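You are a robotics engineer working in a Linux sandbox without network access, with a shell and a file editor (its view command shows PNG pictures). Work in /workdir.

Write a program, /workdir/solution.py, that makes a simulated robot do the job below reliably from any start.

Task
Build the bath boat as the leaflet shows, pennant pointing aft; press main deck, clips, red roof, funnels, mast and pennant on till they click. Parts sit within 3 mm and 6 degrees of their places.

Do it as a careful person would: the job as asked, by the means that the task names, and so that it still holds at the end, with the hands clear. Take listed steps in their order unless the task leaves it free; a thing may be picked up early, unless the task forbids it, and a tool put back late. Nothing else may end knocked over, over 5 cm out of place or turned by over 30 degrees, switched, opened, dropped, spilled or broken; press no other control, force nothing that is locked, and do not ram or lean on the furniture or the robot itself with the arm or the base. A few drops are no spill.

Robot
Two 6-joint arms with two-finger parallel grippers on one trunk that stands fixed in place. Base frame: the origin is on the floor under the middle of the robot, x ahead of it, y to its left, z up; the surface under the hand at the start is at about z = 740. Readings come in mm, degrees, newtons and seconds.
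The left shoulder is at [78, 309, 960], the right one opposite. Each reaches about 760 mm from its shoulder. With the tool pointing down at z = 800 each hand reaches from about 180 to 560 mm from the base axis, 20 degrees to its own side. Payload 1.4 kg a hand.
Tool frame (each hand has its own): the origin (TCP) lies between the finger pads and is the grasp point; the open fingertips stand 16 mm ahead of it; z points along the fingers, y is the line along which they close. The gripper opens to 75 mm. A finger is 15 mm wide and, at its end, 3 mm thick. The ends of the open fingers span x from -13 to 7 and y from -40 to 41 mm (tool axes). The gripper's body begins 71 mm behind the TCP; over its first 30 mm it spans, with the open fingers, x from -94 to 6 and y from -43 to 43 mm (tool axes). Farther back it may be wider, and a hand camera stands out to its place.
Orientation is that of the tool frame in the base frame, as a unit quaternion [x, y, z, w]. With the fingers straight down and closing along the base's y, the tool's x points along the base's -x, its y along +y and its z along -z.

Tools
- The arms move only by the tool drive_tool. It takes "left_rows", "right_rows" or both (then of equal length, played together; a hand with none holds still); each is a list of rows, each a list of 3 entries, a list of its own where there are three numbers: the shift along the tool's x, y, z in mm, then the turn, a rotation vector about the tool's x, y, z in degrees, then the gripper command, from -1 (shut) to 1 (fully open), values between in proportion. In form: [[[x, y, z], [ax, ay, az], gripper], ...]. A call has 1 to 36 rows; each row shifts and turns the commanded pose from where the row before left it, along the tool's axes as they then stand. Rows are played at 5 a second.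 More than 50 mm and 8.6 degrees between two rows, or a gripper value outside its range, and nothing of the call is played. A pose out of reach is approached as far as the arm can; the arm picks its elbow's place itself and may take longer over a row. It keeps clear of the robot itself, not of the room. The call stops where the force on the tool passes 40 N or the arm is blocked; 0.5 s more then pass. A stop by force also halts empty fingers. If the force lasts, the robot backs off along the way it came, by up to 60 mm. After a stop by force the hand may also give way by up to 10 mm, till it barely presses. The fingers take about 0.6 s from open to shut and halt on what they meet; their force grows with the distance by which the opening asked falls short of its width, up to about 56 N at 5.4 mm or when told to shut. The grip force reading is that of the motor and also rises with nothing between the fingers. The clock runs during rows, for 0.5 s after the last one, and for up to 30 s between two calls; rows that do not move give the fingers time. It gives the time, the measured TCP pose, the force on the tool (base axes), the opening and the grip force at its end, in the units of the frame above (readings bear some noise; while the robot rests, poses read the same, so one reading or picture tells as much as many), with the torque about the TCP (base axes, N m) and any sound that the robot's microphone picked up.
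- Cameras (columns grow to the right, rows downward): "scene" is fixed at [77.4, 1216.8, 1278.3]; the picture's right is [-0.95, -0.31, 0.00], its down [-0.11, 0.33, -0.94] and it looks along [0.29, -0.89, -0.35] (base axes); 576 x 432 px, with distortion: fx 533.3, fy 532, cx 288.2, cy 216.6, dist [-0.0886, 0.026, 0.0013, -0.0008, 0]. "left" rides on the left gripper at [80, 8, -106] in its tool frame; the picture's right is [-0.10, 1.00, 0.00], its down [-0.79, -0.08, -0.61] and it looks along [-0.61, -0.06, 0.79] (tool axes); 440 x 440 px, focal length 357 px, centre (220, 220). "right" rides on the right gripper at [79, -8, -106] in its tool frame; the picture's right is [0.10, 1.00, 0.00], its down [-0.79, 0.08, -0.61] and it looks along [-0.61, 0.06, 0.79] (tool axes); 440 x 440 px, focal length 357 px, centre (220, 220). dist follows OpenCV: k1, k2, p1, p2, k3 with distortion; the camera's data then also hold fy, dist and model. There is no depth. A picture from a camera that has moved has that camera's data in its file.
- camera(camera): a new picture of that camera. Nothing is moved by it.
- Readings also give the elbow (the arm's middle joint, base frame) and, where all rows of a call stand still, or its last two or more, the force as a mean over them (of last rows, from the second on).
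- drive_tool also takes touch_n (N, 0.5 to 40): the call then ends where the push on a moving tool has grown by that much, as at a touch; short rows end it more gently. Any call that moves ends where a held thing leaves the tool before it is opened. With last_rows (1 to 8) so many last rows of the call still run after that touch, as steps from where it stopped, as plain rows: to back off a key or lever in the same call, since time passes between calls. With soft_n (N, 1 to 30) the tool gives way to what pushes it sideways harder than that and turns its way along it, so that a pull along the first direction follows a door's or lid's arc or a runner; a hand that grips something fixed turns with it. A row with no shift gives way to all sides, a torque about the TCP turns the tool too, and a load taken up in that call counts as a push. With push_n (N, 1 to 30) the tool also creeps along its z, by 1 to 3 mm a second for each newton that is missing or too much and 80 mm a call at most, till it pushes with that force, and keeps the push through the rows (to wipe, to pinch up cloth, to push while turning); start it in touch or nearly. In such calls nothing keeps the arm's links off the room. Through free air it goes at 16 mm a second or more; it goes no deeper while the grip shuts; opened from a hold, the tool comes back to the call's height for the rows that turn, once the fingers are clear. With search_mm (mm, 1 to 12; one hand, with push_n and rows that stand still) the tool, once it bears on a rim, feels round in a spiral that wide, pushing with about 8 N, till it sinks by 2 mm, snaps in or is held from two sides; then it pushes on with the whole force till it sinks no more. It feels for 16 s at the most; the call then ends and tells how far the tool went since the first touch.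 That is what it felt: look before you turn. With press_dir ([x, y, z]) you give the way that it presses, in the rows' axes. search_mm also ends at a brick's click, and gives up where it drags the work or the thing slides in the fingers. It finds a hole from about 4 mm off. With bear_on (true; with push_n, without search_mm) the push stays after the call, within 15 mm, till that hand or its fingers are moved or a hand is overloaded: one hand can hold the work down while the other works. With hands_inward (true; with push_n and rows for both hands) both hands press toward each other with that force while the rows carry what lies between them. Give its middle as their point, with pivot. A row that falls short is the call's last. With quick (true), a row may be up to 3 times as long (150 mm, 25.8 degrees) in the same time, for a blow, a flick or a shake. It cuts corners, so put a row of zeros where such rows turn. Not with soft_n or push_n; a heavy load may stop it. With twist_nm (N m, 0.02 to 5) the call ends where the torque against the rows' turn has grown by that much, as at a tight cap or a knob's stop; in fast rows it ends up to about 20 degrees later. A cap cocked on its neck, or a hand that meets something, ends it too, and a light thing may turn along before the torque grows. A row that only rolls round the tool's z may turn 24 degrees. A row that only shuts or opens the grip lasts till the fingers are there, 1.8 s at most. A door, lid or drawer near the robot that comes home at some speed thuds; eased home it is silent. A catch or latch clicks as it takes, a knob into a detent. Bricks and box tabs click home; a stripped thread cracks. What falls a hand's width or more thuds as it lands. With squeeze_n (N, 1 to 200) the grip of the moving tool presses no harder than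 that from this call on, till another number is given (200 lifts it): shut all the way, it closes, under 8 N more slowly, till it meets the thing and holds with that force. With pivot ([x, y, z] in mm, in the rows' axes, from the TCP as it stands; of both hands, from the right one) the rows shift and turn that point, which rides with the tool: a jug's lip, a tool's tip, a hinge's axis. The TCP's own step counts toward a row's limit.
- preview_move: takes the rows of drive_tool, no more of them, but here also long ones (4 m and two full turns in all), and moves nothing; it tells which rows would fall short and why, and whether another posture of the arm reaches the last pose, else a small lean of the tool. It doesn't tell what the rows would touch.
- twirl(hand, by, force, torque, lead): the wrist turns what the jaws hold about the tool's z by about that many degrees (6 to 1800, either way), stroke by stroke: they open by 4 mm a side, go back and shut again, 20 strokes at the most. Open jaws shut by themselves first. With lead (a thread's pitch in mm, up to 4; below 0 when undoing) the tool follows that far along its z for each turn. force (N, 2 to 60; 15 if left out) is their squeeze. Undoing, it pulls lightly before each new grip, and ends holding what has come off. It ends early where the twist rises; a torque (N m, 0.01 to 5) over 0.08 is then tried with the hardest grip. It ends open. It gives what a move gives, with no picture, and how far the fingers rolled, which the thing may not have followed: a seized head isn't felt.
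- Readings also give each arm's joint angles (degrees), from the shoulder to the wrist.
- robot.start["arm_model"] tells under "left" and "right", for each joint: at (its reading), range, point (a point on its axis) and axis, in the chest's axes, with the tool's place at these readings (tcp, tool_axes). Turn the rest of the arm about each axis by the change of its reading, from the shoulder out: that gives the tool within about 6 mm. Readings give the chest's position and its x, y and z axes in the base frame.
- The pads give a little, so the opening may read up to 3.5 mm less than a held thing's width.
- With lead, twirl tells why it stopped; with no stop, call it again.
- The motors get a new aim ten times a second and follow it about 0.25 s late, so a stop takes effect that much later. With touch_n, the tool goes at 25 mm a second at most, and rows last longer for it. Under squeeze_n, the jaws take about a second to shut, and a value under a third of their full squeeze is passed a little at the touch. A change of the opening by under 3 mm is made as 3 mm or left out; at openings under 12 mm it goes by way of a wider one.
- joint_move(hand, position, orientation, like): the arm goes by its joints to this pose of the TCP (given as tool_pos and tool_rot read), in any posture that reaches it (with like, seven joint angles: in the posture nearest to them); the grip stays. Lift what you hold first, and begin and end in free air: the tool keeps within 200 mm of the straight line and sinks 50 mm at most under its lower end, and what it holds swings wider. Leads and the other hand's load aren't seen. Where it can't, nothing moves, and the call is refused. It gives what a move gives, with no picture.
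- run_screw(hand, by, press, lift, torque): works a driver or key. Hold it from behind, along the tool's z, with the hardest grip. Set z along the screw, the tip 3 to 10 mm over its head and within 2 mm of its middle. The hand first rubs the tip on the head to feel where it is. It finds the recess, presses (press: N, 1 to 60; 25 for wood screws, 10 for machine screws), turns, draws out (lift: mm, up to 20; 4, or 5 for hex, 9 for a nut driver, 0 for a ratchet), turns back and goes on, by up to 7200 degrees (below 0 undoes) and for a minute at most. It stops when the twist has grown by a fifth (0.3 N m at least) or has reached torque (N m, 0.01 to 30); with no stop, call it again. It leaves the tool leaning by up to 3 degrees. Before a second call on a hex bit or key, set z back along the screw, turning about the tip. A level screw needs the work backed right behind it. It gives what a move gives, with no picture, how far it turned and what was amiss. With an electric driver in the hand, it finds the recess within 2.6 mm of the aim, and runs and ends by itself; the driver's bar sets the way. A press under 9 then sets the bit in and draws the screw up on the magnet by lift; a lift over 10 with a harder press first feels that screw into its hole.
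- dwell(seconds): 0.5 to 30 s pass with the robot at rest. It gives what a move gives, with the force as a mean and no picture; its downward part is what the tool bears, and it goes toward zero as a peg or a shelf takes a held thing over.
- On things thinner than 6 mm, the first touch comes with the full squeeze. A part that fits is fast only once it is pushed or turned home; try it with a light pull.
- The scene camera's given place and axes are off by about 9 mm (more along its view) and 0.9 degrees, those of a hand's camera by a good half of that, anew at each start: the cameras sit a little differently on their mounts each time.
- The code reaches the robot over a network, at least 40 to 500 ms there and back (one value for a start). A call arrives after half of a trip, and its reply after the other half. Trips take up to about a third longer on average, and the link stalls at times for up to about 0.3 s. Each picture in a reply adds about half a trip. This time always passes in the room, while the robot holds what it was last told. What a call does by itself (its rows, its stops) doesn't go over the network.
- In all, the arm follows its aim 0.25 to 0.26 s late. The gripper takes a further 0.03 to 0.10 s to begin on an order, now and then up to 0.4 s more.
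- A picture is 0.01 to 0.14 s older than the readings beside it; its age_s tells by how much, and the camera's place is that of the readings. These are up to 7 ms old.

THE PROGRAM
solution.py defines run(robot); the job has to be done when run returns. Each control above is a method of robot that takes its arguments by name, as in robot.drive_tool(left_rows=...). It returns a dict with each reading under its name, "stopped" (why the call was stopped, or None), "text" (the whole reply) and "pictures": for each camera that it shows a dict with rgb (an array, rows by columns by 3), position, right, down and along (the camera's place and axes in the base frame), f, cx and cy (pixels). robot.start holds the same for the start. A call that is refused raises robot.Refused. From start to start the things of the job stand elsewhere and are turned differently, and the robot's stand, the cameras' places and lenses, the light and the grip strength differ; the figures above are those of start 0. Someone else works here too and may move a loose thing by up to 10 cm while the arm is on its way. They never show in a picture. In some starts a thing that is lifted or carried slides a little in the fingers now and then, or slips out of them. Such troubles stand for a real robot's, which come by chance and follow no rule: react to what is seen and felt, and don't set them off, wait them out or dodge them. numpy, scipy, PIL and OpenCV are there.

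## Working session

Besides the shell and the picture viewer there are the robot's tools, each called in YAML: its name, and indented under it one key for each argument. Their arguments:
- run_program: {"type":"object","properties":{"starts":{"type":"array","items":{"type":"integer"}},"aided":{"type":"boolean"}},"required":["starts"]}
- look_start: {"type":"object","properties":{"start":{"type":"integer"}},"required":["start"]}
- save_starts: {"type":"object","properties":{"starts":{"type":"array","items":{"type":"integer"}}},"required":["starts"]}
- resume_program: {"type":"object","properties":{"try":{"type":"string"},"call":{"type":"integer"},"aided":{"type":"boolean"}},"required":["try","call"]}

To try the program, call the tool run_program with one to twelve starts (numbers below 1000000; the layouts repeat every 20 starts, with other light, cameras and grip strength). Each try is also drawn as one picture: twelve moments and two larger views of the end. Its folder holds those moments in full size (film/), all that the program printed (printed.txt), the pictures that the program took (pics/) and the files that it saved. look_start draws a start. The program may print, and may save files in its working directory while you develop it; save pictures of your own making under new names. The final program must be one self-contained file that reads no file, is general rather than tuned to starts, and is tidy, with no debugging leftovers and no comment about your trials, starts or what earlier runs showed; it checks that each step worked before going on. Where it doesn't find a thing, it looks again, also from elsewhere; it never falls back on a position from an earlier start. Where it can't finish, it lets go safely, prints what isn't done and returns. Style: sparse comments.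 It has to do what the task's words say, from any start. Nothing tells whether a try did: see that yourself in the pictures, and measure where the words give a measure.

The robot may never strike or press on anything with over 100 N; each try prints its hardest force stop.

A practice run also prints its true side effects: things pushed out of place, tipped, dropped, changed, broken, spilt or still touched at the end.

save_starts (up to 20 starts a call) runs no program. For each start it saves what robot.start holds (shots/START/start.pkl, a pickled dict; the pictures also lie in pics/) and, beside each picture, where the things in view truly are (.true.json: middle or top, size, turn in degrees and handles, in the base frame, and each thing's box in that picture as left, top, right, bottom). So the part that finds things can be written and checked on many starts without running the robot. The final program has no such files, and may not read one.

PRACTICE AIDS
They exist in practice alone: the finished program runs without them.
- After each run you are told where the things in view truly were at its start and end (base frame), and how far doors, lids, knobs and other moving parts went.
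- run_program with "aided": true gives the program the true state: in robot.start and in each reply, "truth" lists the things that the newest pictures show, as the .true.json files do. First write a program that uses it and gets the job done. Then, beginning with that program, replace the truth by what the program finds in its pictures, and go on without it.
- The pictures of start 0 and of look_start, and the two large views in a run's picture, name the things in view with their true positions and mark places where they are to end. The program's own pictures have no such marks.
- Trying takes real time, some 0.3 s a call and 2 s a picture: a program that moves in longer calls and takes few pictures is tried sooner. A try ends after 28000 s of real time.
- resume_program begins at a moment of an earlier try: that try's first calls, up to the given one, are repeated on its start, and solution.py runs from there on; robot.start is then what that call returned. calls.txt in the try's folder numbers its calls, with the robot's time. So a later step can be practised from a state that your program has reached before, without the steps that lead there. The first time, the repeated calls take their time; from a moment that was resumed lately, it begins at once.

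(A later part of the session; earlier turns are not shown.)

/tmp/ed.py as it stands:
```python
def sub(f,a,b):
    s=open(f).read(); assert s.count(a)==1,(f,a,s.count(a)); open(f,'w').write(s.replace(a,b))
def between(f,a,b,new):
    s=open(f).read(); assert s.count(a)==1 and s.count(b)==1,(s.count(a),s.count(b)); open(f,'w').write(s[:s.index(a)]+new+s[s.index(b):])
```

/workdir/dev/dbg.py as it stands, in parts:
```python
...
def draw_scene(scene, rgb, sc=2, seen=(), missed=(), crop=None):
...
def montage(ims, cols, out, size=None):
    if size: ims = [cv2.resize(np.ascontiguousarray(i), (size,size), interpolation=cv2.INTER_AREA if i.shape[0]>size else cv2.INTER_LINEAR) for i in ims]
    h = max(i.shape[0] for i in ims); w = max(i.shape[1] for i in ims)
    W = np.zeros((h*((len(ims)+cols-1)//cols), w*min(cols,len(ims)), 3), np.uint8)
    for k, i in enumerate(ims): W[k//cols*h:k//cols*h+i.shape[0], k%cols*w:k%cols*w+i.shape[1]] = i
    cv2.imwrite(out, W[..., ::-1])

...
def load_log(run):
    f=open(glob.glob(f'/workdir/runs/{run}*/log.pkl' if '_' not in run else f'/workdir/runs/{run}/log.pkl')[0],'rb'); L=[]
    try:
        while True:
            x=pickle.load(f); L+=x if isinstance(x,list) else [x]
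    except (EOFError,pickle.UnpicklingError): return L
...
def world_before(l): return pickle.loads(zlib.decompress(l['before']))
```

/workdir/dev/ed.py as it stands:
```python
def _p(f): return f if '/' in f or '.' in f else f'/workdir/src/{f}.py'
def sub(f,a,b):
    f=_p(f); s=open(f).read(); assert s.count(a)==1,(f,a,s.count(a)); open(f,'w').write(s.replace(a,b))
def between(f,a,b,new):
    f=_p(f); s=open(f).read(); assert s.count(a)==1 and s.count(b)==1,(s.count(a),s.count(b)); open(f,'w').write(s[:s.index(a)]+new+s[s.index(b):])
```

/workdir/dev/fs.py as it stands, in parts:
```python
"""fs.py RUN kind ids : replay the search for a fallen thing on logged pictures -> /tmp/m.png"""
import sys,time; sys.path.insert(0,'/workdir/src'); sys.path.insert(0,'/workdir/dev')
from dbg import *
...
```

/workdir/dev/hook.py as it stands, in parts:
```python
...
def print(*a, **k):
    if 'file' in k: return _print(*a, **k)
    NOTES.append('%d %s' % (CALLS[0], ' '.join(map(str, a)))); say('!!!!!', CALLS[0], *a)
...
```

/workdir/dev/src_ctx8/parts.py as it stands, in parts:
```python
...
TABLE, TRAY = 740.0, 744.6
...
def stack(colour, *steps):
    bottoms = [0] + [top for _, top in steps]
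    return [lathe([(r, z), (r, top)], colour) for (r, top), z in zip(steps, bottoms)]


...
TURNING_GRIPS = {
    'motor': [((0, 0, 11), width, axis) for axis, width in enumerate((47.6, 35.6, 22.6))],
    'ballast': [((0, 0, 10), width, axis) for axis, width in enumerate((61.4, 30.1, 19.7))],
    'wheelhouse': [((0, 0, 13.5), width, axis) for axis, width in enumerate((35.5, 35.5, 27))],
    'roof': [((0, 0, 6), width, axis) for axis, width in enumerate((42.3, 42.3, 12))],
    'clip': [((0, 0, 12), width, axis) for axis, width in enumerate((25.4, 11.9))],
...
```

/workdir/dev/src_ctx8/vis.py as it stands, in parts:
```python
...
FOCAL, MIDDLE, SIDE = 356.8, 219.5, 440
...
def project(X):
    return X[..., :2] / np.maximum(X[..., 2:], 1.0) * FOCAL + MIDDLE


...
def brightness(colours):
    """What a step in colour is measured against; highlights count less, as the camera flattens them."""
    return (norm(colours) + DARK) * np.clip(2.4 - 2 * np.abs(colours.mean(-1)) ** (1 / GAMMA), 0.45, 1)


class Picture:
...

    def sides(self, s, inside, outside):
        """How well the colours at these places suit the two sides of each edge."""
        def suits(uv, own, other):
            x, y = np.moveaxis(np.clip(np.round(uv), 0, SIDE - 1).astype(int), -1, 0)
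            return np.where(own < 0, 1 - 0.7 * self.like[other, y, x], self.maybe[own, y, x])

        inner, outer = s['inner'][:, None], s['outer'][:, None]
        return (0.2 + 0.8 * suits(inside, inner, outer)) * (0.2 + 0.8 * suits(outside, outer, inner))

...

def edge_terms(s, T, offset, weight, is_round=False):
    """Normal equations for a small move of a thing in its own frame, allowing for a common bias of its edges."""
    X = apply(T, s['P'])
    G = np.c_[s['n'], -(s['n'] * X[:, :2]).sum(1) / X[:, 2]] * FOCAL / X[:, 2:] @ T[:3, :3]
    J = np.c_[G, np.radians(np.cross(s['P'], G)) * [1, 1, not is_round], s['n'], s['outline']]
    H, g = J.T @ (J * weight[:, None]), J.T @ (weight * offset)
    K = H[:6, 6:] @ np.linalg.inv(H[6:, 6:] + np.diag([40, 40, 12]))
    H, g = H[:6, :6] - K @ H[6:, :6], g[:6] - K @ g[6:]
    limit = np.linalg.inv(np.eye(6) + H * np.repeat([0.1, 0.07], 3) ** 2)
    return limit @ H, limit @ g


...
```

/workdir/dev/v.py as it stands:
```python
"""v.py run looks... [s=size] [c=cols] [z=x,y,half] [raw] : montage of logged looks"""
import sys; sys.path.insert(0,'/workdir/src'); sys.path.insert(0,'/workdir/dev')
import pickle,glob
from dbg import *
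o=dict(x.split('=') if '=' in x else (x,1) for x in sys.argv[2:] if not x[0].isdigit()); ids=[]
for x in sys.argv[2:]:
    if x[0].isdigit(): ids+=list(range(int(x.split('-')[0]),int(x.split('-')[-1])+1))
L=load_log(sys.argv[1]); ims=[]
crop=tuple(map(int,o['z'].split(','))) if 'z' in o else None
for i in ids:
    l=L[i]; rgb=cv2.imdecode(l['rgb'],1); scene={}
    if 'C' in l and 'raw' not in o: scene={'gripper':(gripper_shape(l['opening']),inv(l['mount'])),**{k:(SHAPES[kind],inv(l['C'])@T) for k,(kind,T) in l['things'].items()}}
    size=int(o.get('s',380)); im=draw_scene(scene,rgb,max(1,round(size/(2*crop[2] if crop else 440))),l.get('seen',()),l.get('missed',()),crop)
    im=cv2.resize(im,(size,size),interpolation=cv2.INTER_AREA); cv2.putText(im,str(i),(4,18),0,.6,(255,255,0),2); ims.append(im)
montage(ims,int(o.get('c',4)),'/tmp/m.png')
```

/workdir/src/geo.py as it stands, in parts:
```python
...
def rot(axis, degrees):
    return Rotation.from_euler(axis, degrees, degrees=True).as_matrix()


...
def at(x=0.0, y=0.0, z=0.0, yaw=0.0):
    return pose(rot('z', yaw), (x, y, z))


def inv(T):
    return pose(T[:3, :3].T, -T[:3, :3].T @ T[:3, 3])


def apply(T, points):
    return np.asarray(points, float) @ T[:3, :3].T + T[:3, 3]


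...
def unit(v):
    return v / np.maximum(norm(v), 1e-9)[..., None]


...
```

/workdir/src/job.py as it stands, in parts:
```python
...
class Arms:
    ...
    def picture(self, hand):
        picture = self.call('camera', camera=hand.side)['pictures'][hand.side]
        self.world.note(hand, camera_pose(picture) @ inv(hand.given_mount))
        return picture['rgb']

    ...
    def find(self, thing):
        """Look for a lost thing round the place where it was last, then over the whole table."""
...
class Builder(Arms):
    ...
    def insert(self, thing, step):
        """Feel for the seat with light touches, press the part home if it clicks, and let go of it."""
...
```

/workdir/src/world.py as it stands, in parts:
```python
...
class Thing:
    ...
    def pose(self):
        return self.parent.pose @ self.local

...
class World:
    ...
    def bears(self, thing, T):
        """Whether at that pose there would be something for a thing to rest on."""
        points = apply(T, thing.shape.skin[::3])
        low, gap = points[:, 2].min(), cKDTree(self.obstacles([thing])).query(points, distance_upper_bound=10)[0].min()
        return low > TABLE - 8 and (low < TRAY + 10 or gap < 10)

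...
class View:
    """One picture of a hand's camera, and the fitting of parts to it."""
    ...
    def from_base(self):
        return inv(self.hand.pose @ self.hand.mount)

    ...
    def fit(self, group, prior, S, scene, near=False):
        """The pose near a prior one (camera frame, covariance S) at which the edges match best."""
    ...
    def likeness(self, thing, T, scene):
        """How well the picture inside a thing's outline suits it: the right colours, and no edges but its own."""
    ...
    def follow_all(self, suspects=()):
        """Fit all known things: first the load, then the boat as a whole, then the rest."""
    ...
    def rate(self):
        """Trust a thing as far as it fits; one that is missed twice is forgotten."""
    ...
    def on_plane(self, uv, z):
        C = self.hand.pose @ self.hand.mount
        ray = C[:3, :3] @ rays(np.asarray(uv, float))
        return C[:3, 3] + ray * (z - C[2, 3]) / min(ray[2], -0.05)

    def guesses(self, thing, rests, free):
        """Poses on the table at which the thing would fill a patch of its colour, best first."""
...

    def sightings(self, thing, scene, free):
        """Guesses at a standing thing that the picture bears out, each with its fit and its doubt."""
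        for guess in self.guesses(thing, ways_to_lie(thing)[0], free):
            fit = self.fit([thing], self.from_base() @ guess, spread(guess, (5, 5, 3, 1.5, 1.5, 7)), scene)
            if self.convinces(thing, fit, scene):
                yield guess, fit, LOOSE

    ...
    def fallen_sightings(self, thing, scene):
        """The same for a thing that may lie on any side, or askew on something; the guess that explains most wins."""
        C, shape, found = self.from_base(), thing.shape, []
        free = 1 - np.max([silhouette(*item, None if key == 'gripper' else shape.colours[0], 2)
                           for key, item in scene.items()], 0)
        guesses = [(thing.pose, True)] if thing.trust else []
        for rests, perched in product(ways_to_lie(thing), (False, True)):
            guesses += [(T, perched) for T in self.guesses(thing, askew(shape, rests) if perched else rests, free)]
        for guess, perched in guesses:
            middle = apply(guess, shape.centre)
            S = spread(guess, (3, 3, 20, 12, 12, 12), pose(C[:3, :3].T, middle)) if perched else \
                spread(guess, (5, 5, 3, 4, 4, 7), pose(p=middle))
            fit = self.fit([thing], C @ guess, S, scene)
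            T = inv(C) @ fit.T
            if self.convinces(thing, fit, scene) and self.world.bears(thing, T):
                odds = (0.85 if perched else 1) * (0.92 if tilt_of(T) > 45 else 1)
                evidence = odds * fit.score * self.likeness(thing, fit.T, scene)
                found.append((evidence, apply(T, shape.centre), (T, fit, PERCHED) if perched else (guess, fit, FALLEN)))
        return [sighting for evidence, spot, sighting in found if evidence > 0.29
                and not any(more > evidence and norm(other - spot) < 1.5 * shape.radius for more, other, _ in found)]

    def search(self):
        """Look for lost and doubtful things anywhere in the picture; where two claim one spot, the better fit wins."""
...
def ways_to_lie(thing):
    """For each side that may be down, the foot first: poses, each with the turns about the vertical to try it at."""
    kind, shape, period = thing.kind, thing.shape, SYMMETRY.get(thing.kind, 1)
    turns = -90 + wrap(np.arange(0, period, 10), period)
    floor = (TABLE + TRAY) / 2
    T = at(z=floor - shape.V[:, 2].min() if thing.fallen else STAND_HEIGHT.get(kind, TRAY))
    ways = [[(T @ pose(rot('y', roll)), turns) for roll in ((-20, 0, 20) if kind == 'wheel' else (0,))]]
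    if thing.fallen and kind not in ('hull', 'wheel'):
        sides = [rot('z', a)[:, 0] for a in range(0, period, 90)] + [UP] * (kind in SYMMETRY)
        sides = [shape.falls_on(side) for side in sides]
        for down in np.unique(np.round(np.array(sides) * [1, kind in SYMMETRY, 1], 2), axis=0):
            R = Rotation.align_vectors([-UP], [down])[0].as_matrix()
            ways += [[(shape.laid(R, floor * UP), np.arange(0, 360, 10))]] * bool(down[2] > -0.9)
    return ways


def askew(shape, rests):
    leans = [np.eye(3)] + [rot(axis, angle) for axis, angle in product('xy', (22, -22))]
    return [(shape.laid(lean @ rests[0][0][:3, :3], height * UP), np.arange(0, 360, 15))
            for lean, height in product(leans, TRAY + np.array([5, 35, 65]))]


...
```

View /tmp/m.png

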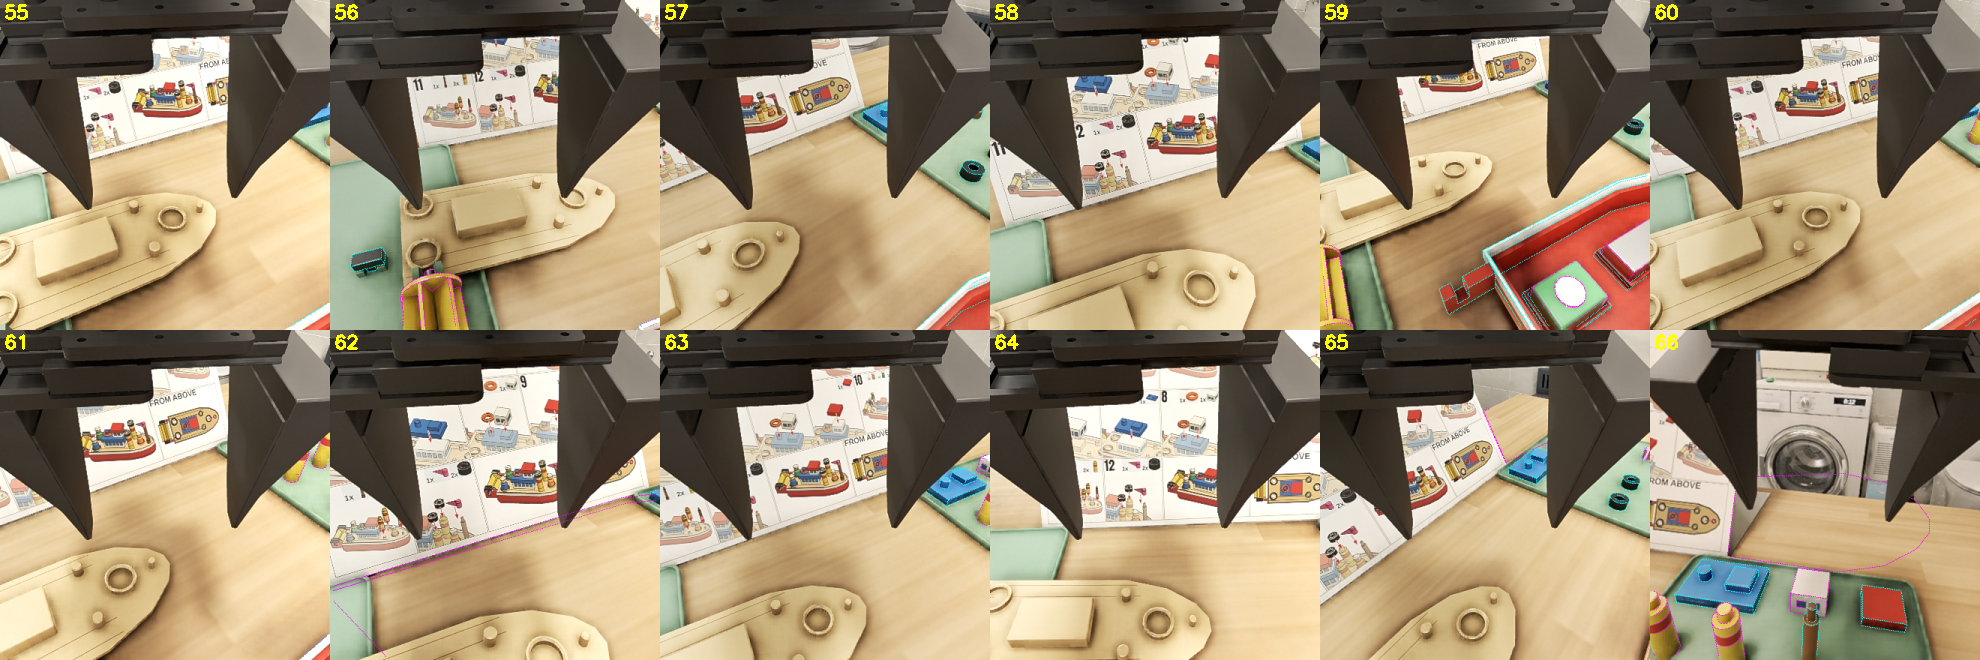

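```bash
cd /workdir; export OMP_NUM_THREADS=1 OPENBLAS_NUM_THREADS=1; cp -r src dev/src_ctx9a; python3 - <<'E'
import sys; sys.path.insert(0,'/workdir/dev')
from ed import *
sub('world','''    def sightings(self, thing, scene, free):
''','''    def tracings(self, thing, rests, free):
        """Poses at which a flat part's upper edges lie over edges seen; its colour may be that of the table."""
        shape, C, half = thing.shape, self.from_base(), int(0.6 * thing.shape.radius)
        eye, middle = inv(C)[:3, 3], self.on_plane((MIDDLE, 280), TRAY)
        cells = middle + 2 * np.stack(np.meshgrid(*[np.arange(-100 - half, 101 + half)] * 2, 0), -1)[:, :, 0]
        field = self.picture.grain(project(apply(C, cells)), free)
        upper = shape.crease & (np.maximum(shape.n1[:, 2], shape.n2[:, 2]) > 0.9)
        found = []
        for (rest, _), yaw in product(rests, range(0, 360, 5)):
            centre = apply(rest, shape.centre)
            T = at(*self.on_plane((MIDDLE, 280), centre[2]), yaw) @ at(*-centre) @ rest
            sight = apply(T, shape.V) - eye
            flat = (eye + sight * (TRAY - eye[2]) / sight[:, 2:] - middle)[:, :2] / 2 + half
            score = cv2.matchTemplate(field, strokes(flat[shape.a[upper]], flat[shape.b[upper]], 2 * half + 1), cv2.TM_CCORR)
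            y, x = np.unravel_index(score.argmax(), score.shape)
            shift = (cells[y + half, x + half] - middle) * (centre[2] - eye[2]) / (TRAY - eye[2])
            found.append((score.max(), pose(p=shift) @ T))
        return [T for _, T in sorted(found, key=lambda f: -f[0])[:4]]

    def sightings(self, thing, scene, free):
''')
sub('vis','''    def sides(self, s, inside, outside):
''','''    def grain(self, uv, free):
        """The directions of the edges, as doubled angles, in a view that is redrawn from these pixels."""
        uv = uv.astype(np.float32)
        view = cv2.remap(cv2.GaussianBlur(self.image, (0, 0), 1), uv, None, cv2.INTER_LINEAR)
        shows = cv2.erode(cv2.remap(free, uv / 2, None, cv2.INTER_NEAREST), np.ones((5, 5), np.uint8))
        gx, gy = (cv2.Sobel(view, cv2.CV_32F, *d) / 4 / brightness(view)[..., None] for d in ((1, 0), (0, 1)))
        weight = shows / ((gx * gx + gy * gy).sum(2) + 0.05 ** 2)
        return cv2.GaussianBlur(np.dstack([(gy * gy - gx * gx).sum(2), -2 * (gx * gy).sum(2)]) * weight[..., None], (0, 0), 1.2)

    def sides(self, s, inside, outside):
''')
sub('vis','''def edge_terms(''','''def strokes(starts, ends, size):
    """Lines drawn as a grain."""
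    drawing = np.zeros((size, size, 2), np.float32)
    for a, b, (x, y) in zip(np.round(starts).astype(int), np.round(ends).astype(int), unit(ends - starts)):
        cv2.line(drawing, a, b, (x * x - y * y, 2 * x * y))
    return drawing


def edge_terms(''')
sub('world','''            guesses += [(T, perched) for T in self.guesses(thing, askew(shape, rests) if perched else rests, free)]
''','''            find = self.tracings if thing.kind == 'deck' else self.guesses
            guesses += [(T, perched) for T in find(thing, askew(shape, rests) if perched else rests, free)]
''')
sub('world',"if thing.fallen and kind not in ('hull', 'wheel'):","if thing.fallen and kind in TURNING_GRIPS:")
sub('world','''    leans = [np.eye(3)] + [rot(axis, angle) for axis, angle in product('xy', (22, -22))]
''','''    leans = [np.eye(3)] + [rot(axis, sign * min(22, 1400 / shape.radius)) for axis, sign in product('xy', (1, -1))]
''')
E
python3 dev/fs.py 042_start5 deck 55-66 2>&1 | cut -c1-150
```

```text
042_start5 55 7.8s trust 0.89 [539.4 179.9 755.8] down [  0.6   0.  -10. ] zaxis [ 0.  -0.6 10. ] sd [2.2 2.6 0.9 0.3 0.3 0.4]
042_start5 56 7.3s trust 0.84 [538.9 181.9 756.7] down [  0.7   0.1 -10. ] zaxis [ 0.1 -0.7 10. ] sd [1.7 2.6 0.8 0.3 0.3 0.4]
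042_start5 57 6.6s -
042_start5 58 6.6s -
042_start5 59 6.6s trust 0.85 [539.5 181.7 756.4] down [  0.6  -0.  -10. ] zaxis [-0.  -0.6 10. ] sd [1.7 2.6 0.9 0.4 0.5 0.5]
042_start5 60 6.6s trust 0.89 [538.9 182.1 755.8] down [  0.6   0.  -10. ] zaxis [ 0.  -0.6 10. ] sd [1.8 2.6 0.8 0.3 0.3 0.4]
042_start5 61 6.4s -
042_start5 62 6.1s -
042_start5 63 6.3s -
042_start5 64 6.3s -
042_start5 65 6.6s -
042_start5 66 6.7s -
```

```bash
cd /workdir; export OMP_NUM_THREADS=1 OPENBLAS_NUM_THREADS=1; sed -n '/motor was dropped/,$p' runs/042_start4/debug.txt | cut -c1-230 | head -34; python3 dev/v.py 042_start4 21-28 s=330 c=4
```

```text
!!!!! 56 Trouble: the motor was dropped on purpose
===== motor call 56 t 87.2
  57  l d[-31.7   5.3  54.4] e[-0.  -0.2 -1.6] F[ 4  0  0] o75.1    
  58 LOOK#21 l hull:89 deck:92 wheel:86 cabin:79 clip:87 motor:85 MISS[]   FOUND['motor 1'] MOVED['motor 1[  18.6  104.9   22.6]']  4.3s
  59  l d[ 37.6  97.4 -21.6] e[-1.2  0.2  0.9] F[-5  0 -1] o75.1    
  60 LOOK#22 l wheel:79 deck:90 cabin:88 balla:89 clip:83 clip:91 motor:90 MISS[]   FOUND['motor 1']   4.8s
   grasp motor 1 left yaw -16 pitch 46 -> -35 spin 0 at [-0.  -2.8 13.8] cost 29.0 thing [ 443.2  355.2  767.3] 21.0 down [ 0.1  0.   1. ] goal [ 296.   400.8  761.7] [-0.  -1.   0.2] 3.4s
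  61  l d[  7.7   3.2 -41.9] e[ 1.6 -0.1 -0.2] F[-4 -2  1] o75.1    
  62  l d[ -1.6  -2.2 -13.9] e[ 0.4 -0.3  0.9] F[ 0  0  3] o62.1    
  63 LOOK#23 l deck:85 wheel:80 motor:71 cabin:80 balla:60 clip:84 clip:81 MISS[]      0.3s
  64  l d[  1.8   0.4 -20.7] e[-0.4 -1.   0.4] F[ 0  0  1] o62.1    
  65  l d[  0.2   2.5 -25.6] e[-0.1  0.9 -0.2] F[-1  0  3] o62.1    
  66 LOOK#24 l wheel:69 deck:63 motor:71 cabin:61 balla:65 clip:85 MISS[]      0.3s
  67  l d[ 0.9 -0.2 -0.9] e[ 0.9 -1.2 -1.8] F[-1  0 -2] o62.1    
  68  l d[-0.   0.9  1.5] e[ 0.6  0.5  0.3] F[ 2  0 -2] o62.1    
  69  l d[-1.2 -0.1 -0.1] e F[ 1  0  0] o47.6    
  70  l d[-0.4  0.3 28.9] e[-0.4  0.1 -1.2] F[-2  0 -1] o47.6    
  71 LOOK#25 l motor:70 deck:69 wheel:73 cabin:82 balla:56 clip:87 MISS[] slip[ -2.7  -0.1  -2.   -0.3 -13.5  -0.5]     0.3s
  72  l d[-135.6   39.4   55.6] e[ 1.2  0.8 -0.1] F[ 1  0 -1] o47.6    
  73 LOOK#26 l motor:61 wheel:81 balla:78 MISS[]      0.2s
  74  l d[ -2.3   0.2 -72.4] e[-0.7  0.3  0.8] F[-1 -2  2] o47.6    
  75 LOOK#27 l motor:61 MISS[]      0.3s
  76  l d[ 1.6 -0.1  0.1] e[ 0.8  0.2  3.4] F[  1   1  10] o47.6    
  77  l d[-0.4 -0.4 24.6] e[-0.4 -0.4 -5.4] F[ 0  2 -2] o47.6    
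!!!!! 77 Trouble: the left hand is held up
===== motor call 77 t 127.5
  78  l d[  0.5   0.8  48.9] e[ 0.6  0.7  0.8] F[ 0 -1  0] o47.6    
  79 LOOK#28 l motor:59 wheel:79 balla:74 MISS[]      0.3s
  80  l d[ -1.7  -1.9 -73.4] e[-1.2 -0.5  0.9] F[-1  0  4] o47.6    
  81 LOOK#29 l motor:60 MISS[]      0.3s
  82  l d[ 0.9  0.2 -0.3] e[-0.4 -0.1  3.2] F[-1  0  8] o47.6    
  83  l d[ 0.5 -0.  -0. ] e[-0.2 -0.2  3.3] F[-1  4 15] o47.6    
  84  l d[  1.3   0.2  21.8] e[ 1.3  0.2 -8.2] F[ 0  0 -2] o47.6    
!!!!! 84 Trouble: the left hand is held up
```

View /tmp/m.png

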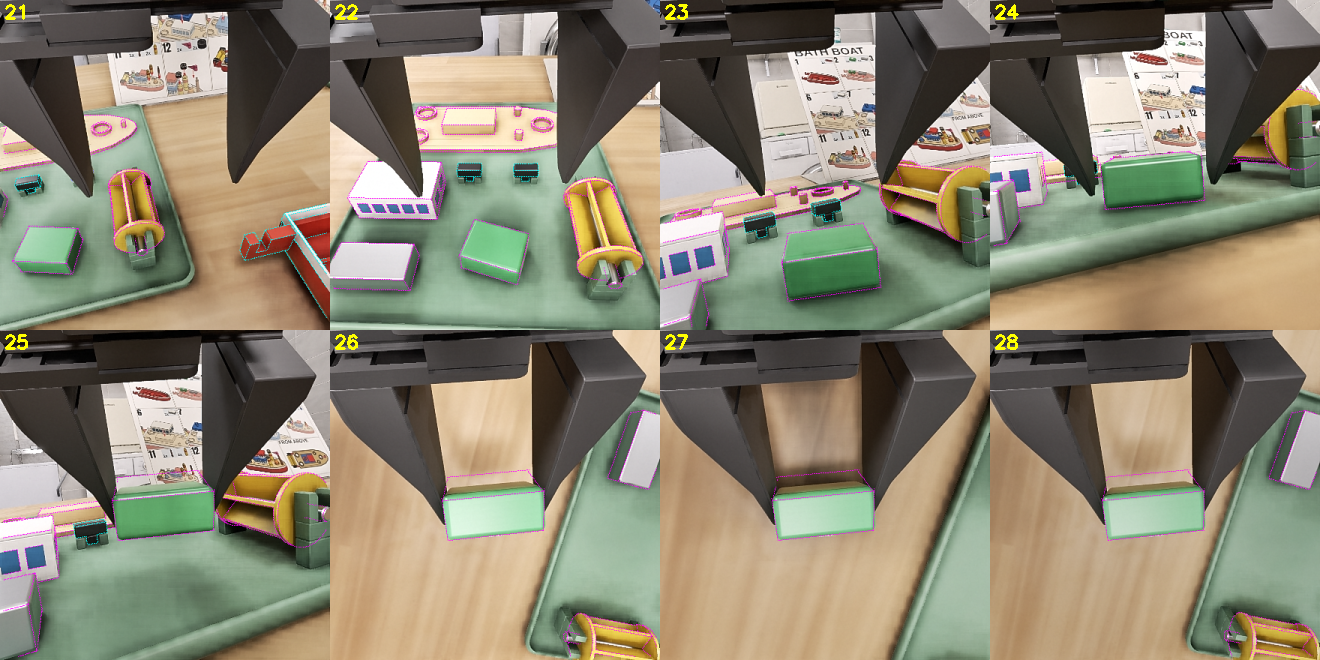

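```bash
cd /workdir; export OMP_NUM_THREADS=1 OPENBLAS_NUM_THREADS=1; sed -n '/motor was dropped/,$p' runs/042_start3/debug.txt | grep -E "LOOK|grasp|!!!|PLACED" | cut -c1-200 | head -48; python3 dev/v.py 042_start3 21 22 23 25 26 27 28 29 30 31 33 35 s=330 c=6
```

```text
!!!!! 55 Trouble: the motor was dropped on purpose
  57 LOOK#21 l hull:81 deck:92 wheel:53 motor:85 clip:80 MISS[]   FOUND['motor 1'] MOVED['motor 1[ 11.7  10.   20.3]']  4.6s
  59 LOOK#22 l hull:83 wheel:63 deck:88 clip:80 motor:76 MISS[]   FOUND['motor 1']   5.0s
   grasp motor 1 left yaw -99 pitch 40 -> -40 spin 0 at [-2.6  0.  14.1] cost 29.3 thing [ 418.5  206.7  764.5] 91.2 down [-0. -0.  1.] goal [ 296.   400.8  767.6] [-1.  -0.   0.2] 4.3s
  62 LOOK#23 l hull:74 wheel:82 motor:78 funne:84 sun:77 funne:94 mast:85 wheel:70 green:81 roof:65 MISS[]      0.4s
  65 LOOK#24 l wheel:64 MISS[]      1.4s
  69 LOOK#25 l motor:56 hull:75 wheel:70 funne:78 sun:74 funne:92 mast:94 wheel:65 MISS[]      1.1s
  71 LOOK#26 l motor:60 balla:72 wheel:83 MISS[]      0.3s
  73 LOOK#27 l motor:65 MISS[] slip[-0.6  0.  -2.3  0.4 -4.4  0.3]     0.2s
  80 LOOK#28 l deck:89 wheel:75 cabin:84 motor:77 balla:86 clip:87 MISS[]    MOVED['motor 1[  8.2   0.2 -11.6]']  3.7s
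  82 LOOK#29 l deck:89 wheel:73 cabin:83 balla:79 clip:90 motor:58 MISS[]   FOUND['motor 1']   5.1s
  84 LOOK#30 l deck:87 cabin:94 balla:80 wheel:90 clip:78 MISS[]      4.8s
  86 LOOK#31 l deck:90 wheel:87 cabin:93 balla:80 clip:88 clip:82 MISS[]      3.9s
  88 LOOK#32 l deck:88 cabin:85 wheel:72 balla:83 clip:85 motor:65 MISS[]   FOUND['motor 1']   4.1s
  90 LOOK#33 l deck:87 wheel:56 cabin:82 balla:79 clip:85 clip:88 motor:44 MISS[]   FOUND['motor 1']   4.4s
   grasp motor 1 left yaw 108 pitch -40 -> 45 spin 0 at [ 3.1  0.   8.4] cost 8.2 thing [ 302.6  377.1  766.4] 106.7 down [ 1.  0.  0.] goal [ 490.5   50.9  742.1] [ 0.1 -0.  -1. ] 1.6s
  93 LOOK#34 l balla:58 motor:85 wheel:80 MISS[]    MOVED['motor 1[-7.5 21.5 -1.3]']  3.8s
!!!!! 93 Trouble: the motor is not where it was
  96 LOOK#35 l deck:88 wheel:72 cabin:79 balla:81 clip:88 motor:63 MISS[]   FOUND['motor 1']   4.1s
  98 LOOK#36 l deck:90 cabin:95 balla:79 wheel:90 clip:79 MISS[]      4.6s
 100 LOOK#37 l deck:89 wheel:87 cabin:92 balla:80 clip:90 clip:82 MISS[]      3.8s
 102 LOOK#38 l deck:88 cabin:83 wheel:71 balla:83 clip:86 motor:62 MISS[]   FOUND['motor 1']   4.1s
   grasp motor 1 left yaw 111 pitch -40 -> 45 spin 0 at [ 3.1  0.   8.4] cost 9.6 thing [ 303.1  376.9  766.3] 109.8 down [ 1.  0. -0.] goal [ 490.5   50.9  742.1] [ 0.1 -0.  -1. ] 2.6s
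 105 LOOK#39 l balla:56 motor:76 MISS[]    MOVED['motor 1[-7.7 22.4 -0.5]']  3.5s
!!!!! 105 Trouble: the motor is not where it was
 108 LOOK#40 l deck:88 wheel:72 cabin:79 balla:81 clip:88 motor:64 MISS[]   FOUND['motor 1']   4.3s
 110 LOOK#41 l deck:88 cabin:94 balla:80 wheel:84 clip:79 MISS[]      4.1s
 112 LOOK#42 l deck:90 wheel:86 cabin:93 balla:80 clip:92 clip:83 MISS[]      3.8s
 114 LOOK#43 l deck:87 cabin:84 wheel:72 balla:81 clip:86 motor:62 MISS[]   FOUND['motor 1']   4.3s
   grasp motor 1 left yaw 110 pitch -27 -> 45 spin 0 at [ 3.6  0.   9.3] cost 12.1 thing [ 305.   377.1  763.8] 111.9 down [ 1. -0.  0.] goal [ 540.5   54.   748.2] [ 0.3 -0.  -0.9] 5.8s
 117 LOOK#44 l motor:87 balla:63 MISS[]      0.3s
!!!!! 117 Trouble: the motor is not where it was
 120 LOOK#45 l deck:85 wheel:68 cabin:74 balla:80 clip:98 clip:86 motor:63 MISS[]   FOUND['motor 1']   8.1s
   grasp motor 1 left yaw 109 pitch -42 -> 45 spin 0 at [  0.8   0.   10.4] cost 13.3 thing [ 303.1  376.1  766.8] 108.1 down [ 1.  0.  0.] goal [ 540.1   51.   742.1] [ 0.1 -0.  -1. ] 8.4s
 123 LOOK#46 l balla:57 motor:77 wheel:82 MISS[]      0.2s
 126 LOOK#47 l motor:54 MISS[]      6.2s
 130 LOOK#48 l motor:73 balla:58 MISS[] slip[ 0.7 -0.2  1.6 -1.3  4.9  0.1]     0.4s
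 132 LOOK#49 l motor:64 hull:64 sun:72 funne:85 funne:82 wheel:71 green:72 mast:86 roof:75 crown:93 MISS[] slip[ 2.6 -0.1 -1.8 -0.4 -0.1 -0.2]     0.6s
 134 LOOK#50 l motor:60 hull:52 sun:58 funne:65 wheel:56 green:68 orang:79 blue:63 MISS[] slip[-2.1 -0.1  0.9 -0.4  0.4 -0.1]     1.0s
 141 LOOK#51 l motor:71 sun:90 funne:90 funne:86 crown:90 MISS[]    MOVED['motor 1[-3.1  0.3 22.5]']  3.7s
 143 LOOK#52 l motor:57 deck:87 sun:92 MISS[]      3.3s
 146 LOOK#53 r sun:95 motor:72 funne:92 deck:92 MISS[]      3.1s
 149 LOOK#54 l sun:93 funne:92 funne:89 crown:94 motor:71 MISS[]   FOUND['motor 1']   3.8s
   grasp motor 1 right yaw 85 pitch 46 -> -40 spin 0 at [-2.8  0.  13.8] cost 26.7 thing [ 537.1   51.5  764.2] -52.9 down [ 0.   0.1  1. ] goal [ 300.  -288.3  765.9] [-1.  -0.   0.1] 1.4s
 153 LOOK#55 r hull:73 motor:82 wheel:78 deck:84 cabin:87 MISS[]      0.3s
 156 LOOK#56 r hull:72 motor:74 wheel:81 deck:82 cabin:86 MISS[]      0.6s
 160 LOOK#57 r motor:71 hull:70 wheel:82 deck:70 cabin:96 balla:82 MISS[] slip[-0.7  0.1 -0.6  0.2  0.7  0.1]   MOVED['ballast 2[157.  112.4  -0.5]']  0.5s
 162 LOOK#58 r motor:86 blue:72 orang:68 MISS[] slip[-1.9  0.  -1.4 -0.2 -6.3  0. ]     0.3s
```

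View /tmp/m.png

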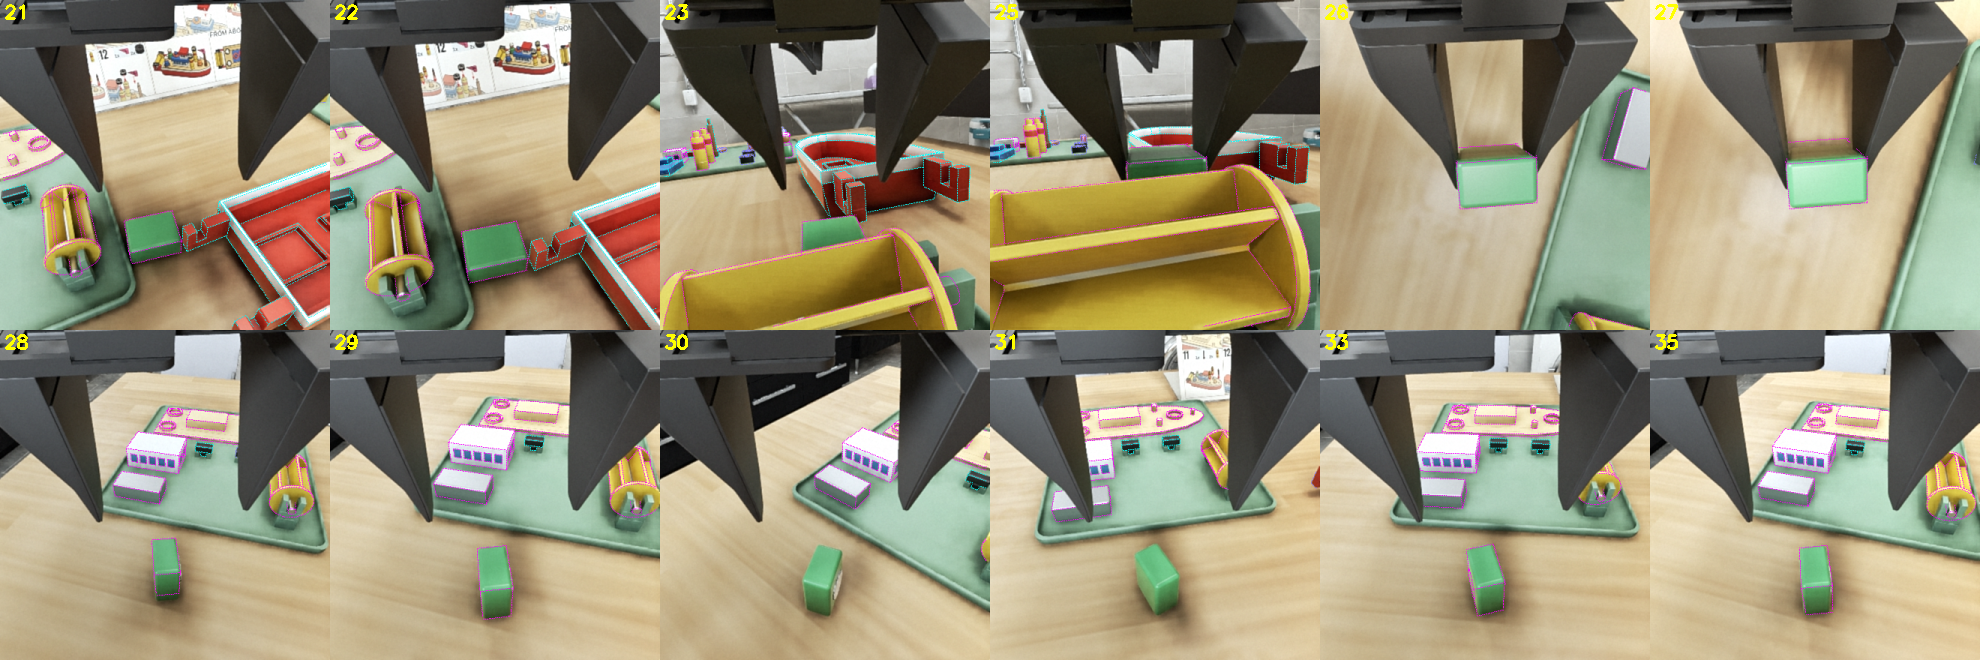

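```bash
cd /workdir; export OMP_NUM_THREADS=1 OPENBLAS_NUM_THREADS=1; cat > dev/fc.py <<'E'
"""fc.py RUN kind ids : all candidates of the fallen search -> /tmp/m.png of the best"""
import sys,time; sys.path.insert(0,'/workdir/src'); sys.path.insert(0,'/workdir/dev')
from dbg import *
np.set_printoptions(precision=1,suppress=True,linewidth=200)
run,kind,ids=sys.argv[1:4]; L=load_log(run); N=int(sys.argv[4]) if len(sys.argv)>4 else 6; ims=[]
_c=View.convinces; rec=[]
def cv(self,thing,fit,scene):
    f=sys._getframe(1).f_locals
    if 'perched' in f and fit.score>0.3 and fit.points>30: rec.append((fit.score*self.likeness(thing,fit.T,scene)*(.85 if f['perched'] else 1),fit.score,fit.points,f['perched'],f['T'],self.world.bears(thing,f['T']),fit.T))
    return _c(self,thing,fit,scene)
View.convinces=cv
for i in map(int,ids.split(',')):
    l=L[i]; w=world_before(l); h=w.hands[l['side']]; rgb=cv2.imdecode(l['rgb'],1)
    t=[t for t in w.things if t.kind==kind and not t.placed][0]; t.parent,t.trust,t.fallen=None,0.0,True
    rec.clear(); v=View(w,h,rgb); v.follow_all(); v.rate(); v.search(); print('look',i,len(rec),'->',*((t.centre,t.pose[:3,2]*10,round(t.trust,2)) if t.trust else ()))
    for e,s,n,p,T,b,F in sorted(rec,key=lambda r:-r[0])[:N]:
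        print('   ev %.2f score %.2f pts %3d p%d b%d'%(e,s,n,p,b),apply(T,t.shape.centre),'down',-T[2,:3]*10,'z',T[:3,2]*10)
        uv=project(apply(F,t.shape.centre)); half=int(t.shape.radius*FOCAL/F[2,3]*1.3)
        im=draw_scene({t.key:(t.shape,F)},rgb,3,[t.key],(),(int(np.clip(439-uv[0],half,439-half)),int(np.clip(439-uv[1],half,439-half)),half)); ims.append(cv2.resize(im,(250,250)))
    ims+=[np.zeros((250,250,3),np.uint8)]*(-len(ims)%N)
montage(ims,N,'/tmp/m.png')
E
python3 dev/fc.py 042_start3 motor 30,31,33; grep -n "def draw_scene" -A16 dev/dbg.py
```

```text
look 30 13 ->
   ev 0.34 score 0.58 pts 146 p1 b0 [316.6 401.8 752. ] down [-1.8  9.8 -1.2] z [-3.4  9.3  1.2]
   ev 0.30 score 0.53 pts 144 p0 b1 [299.8 387.6 765.8] down [10.   0.1 -0.2] z [-3.8  9.2  0.2]
   ev 0.29 score 0.54 pts 109 p1 b1 [306.3 395.3 765.3] down [ 8.8 -4.3  2.1] z [ 3.8 -9.  -2.1]
   ev 0.27 score 0.54 pts 137 p1 b1 [312.6 398.6 761.1] down [2.9 9.2 2.5] z [ 3.6 -9.  -2.5]
   ev 0.27 score 0.46 pts 164 p0 b1 [299.4 388.4 765.8] down [10.  -0.1  0.6] z [ 4.  -9.1 -0.6]
   ev 0.24 score 0.37 pts 199 p0 b1 [310.8 395.5 758.5] down [-0.2 10.   0.3] z [-3.4  9.4 -0.3]
look 31 7 ->
   ev 0.29 score 0.46 pts 186 p0 b1 [300.1 387.8 765.6] down [10.  -0.5 -0. ] z [ 3.4 -9.4  0. ]
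   ev 0.24 score 0.43 pts 165 p1 b1 [315.6 385.9 761.5] down [ 0.6  9.6 -2.7] z [ 3.5 -9.   2.7]
   ev 0.22 score 0.34 pts 253 p0 b1 [300.2 388.6 765.2] down [10.   0.6  0.1] z [-3.6  9.3 -0.1]
   ev 0.21 score 0.37 pts 153 p1 b1 [315.8 385.9 762.2] down [-0.8  9.4  3.4] z [-3.3  8.8 -3.4]
   ev 0.19 score 0.39 pts 157 p1 b1 [297.9 383.4 771.8] down [ 9.6 -0.2 -2.8] z [ 3.2 -9.1  2.8]
   ev 0.18 score 0.36 pts 143 p1 b1 [298.6 382.8 771.9] down [ 9.4 -0.   3.5] z [-3.5  8.7 -3.5]
look 33 16 -> [299.  388.2 766.3] [-3.1  9.5 -0.1] 0.53
   ev 0.44 score 0.65 pts 154 p1 b0 [310.3 388.9 755.9] down [9.8 2.  0.8] z [-3.5  9.3 -0.8]
   ev 0.32 score 0.53 pts 166 p0 b1 [299.4 387.7 766. ] down [10.   0.3  0.1] z [-3.4  9.4 -0.1]
   ev 0.32 score 0.58 pts 105 p1 b1 [306.  388.2 767.3] down [ 9.  -4.3 -0.6] z [ 3.4 -9.4  0.6]
   ev 0.30 score 0.55 pts 162 p1 b0 [308.4 388.8 758.7] down [5.5 8.4 0.6] z [-3.3  9.4 -0.6]
   ev 0.30 score 0.46 pts 148 p0 b1 [314.3 390.3 759.9] down [ 0.3 10.  -0.3] z [ 3.7 -9.3  0.3]
   ev 0.29 score 0.52 pts 143 p0 b1 [299.  387.4 766.6] down [10.  -0.3 -0. ] z [ 3.4 -9.4  0. ]
5:def draw_scene(scene, rgb, sc=2, seen=(), missed=(), crop=None):
6-    im = cv2.resize(rgb, None, fx=sc, fy=sc, interpolation=cv2.INTER_CUBIC)
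7-    for k, (sh, T) in scene.items():
8-        if k == 'gripper' and sc < 2: continue
9-        s = visible_edges(k, scene, np.zeros(3), 1.5/sc, 1.0)
10-        q = np.clip(np.round((project(apply(T, s['P']))+.5)*sc-.5).astype(int), 0, 440*sc-1)
11-        dark = COLOURS[sh.colours[0]] in ('finger','red','pink','black','brown','blue','orange')
12-        im[q[:,1], q[:,0]] = (255,0,0) if k in missed and not dark else (255,255,0) if k in missed else ((0,255,255) if dark else (255,0,255)) if k in seen else (128,128,255)
13-    im = im[::-1, ::-1]
14-    if crop: x,y,h = crop; x=int(np.clip(x,h,440-h)); y=int(np.clip(y,h,440-h)); im = im[(y-h)*sc:(y+h)*sc, (x-h)*sc:(x+h)*sc]
15-    return np.ascontiguousarray(im)
16-def draw(v, rgb, sc=2, crop=None):
17-    return draw_scene(v.scene(), rgb, sc, [t.key for t in v.seen], [t.key for t in v.missed], crop)
18-def montage(ims, cols, out, size=None):
19-    if size: ims = [cv2.resize(np.ascontiguousarray(i), (size,size), interpolation=cv2.INTER_AREA if i.shape[0]>size else cv2.INTER_LINEAR) for i in ims]
20-    h = max(i.shape[0] for i in ims); w = max(i.shape[1] for i in ims)
21-    W = np.zeros((h*((len(ims)+cols-1)//cols), w*min(cols,len(ims)), 3), np.uint8)
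```

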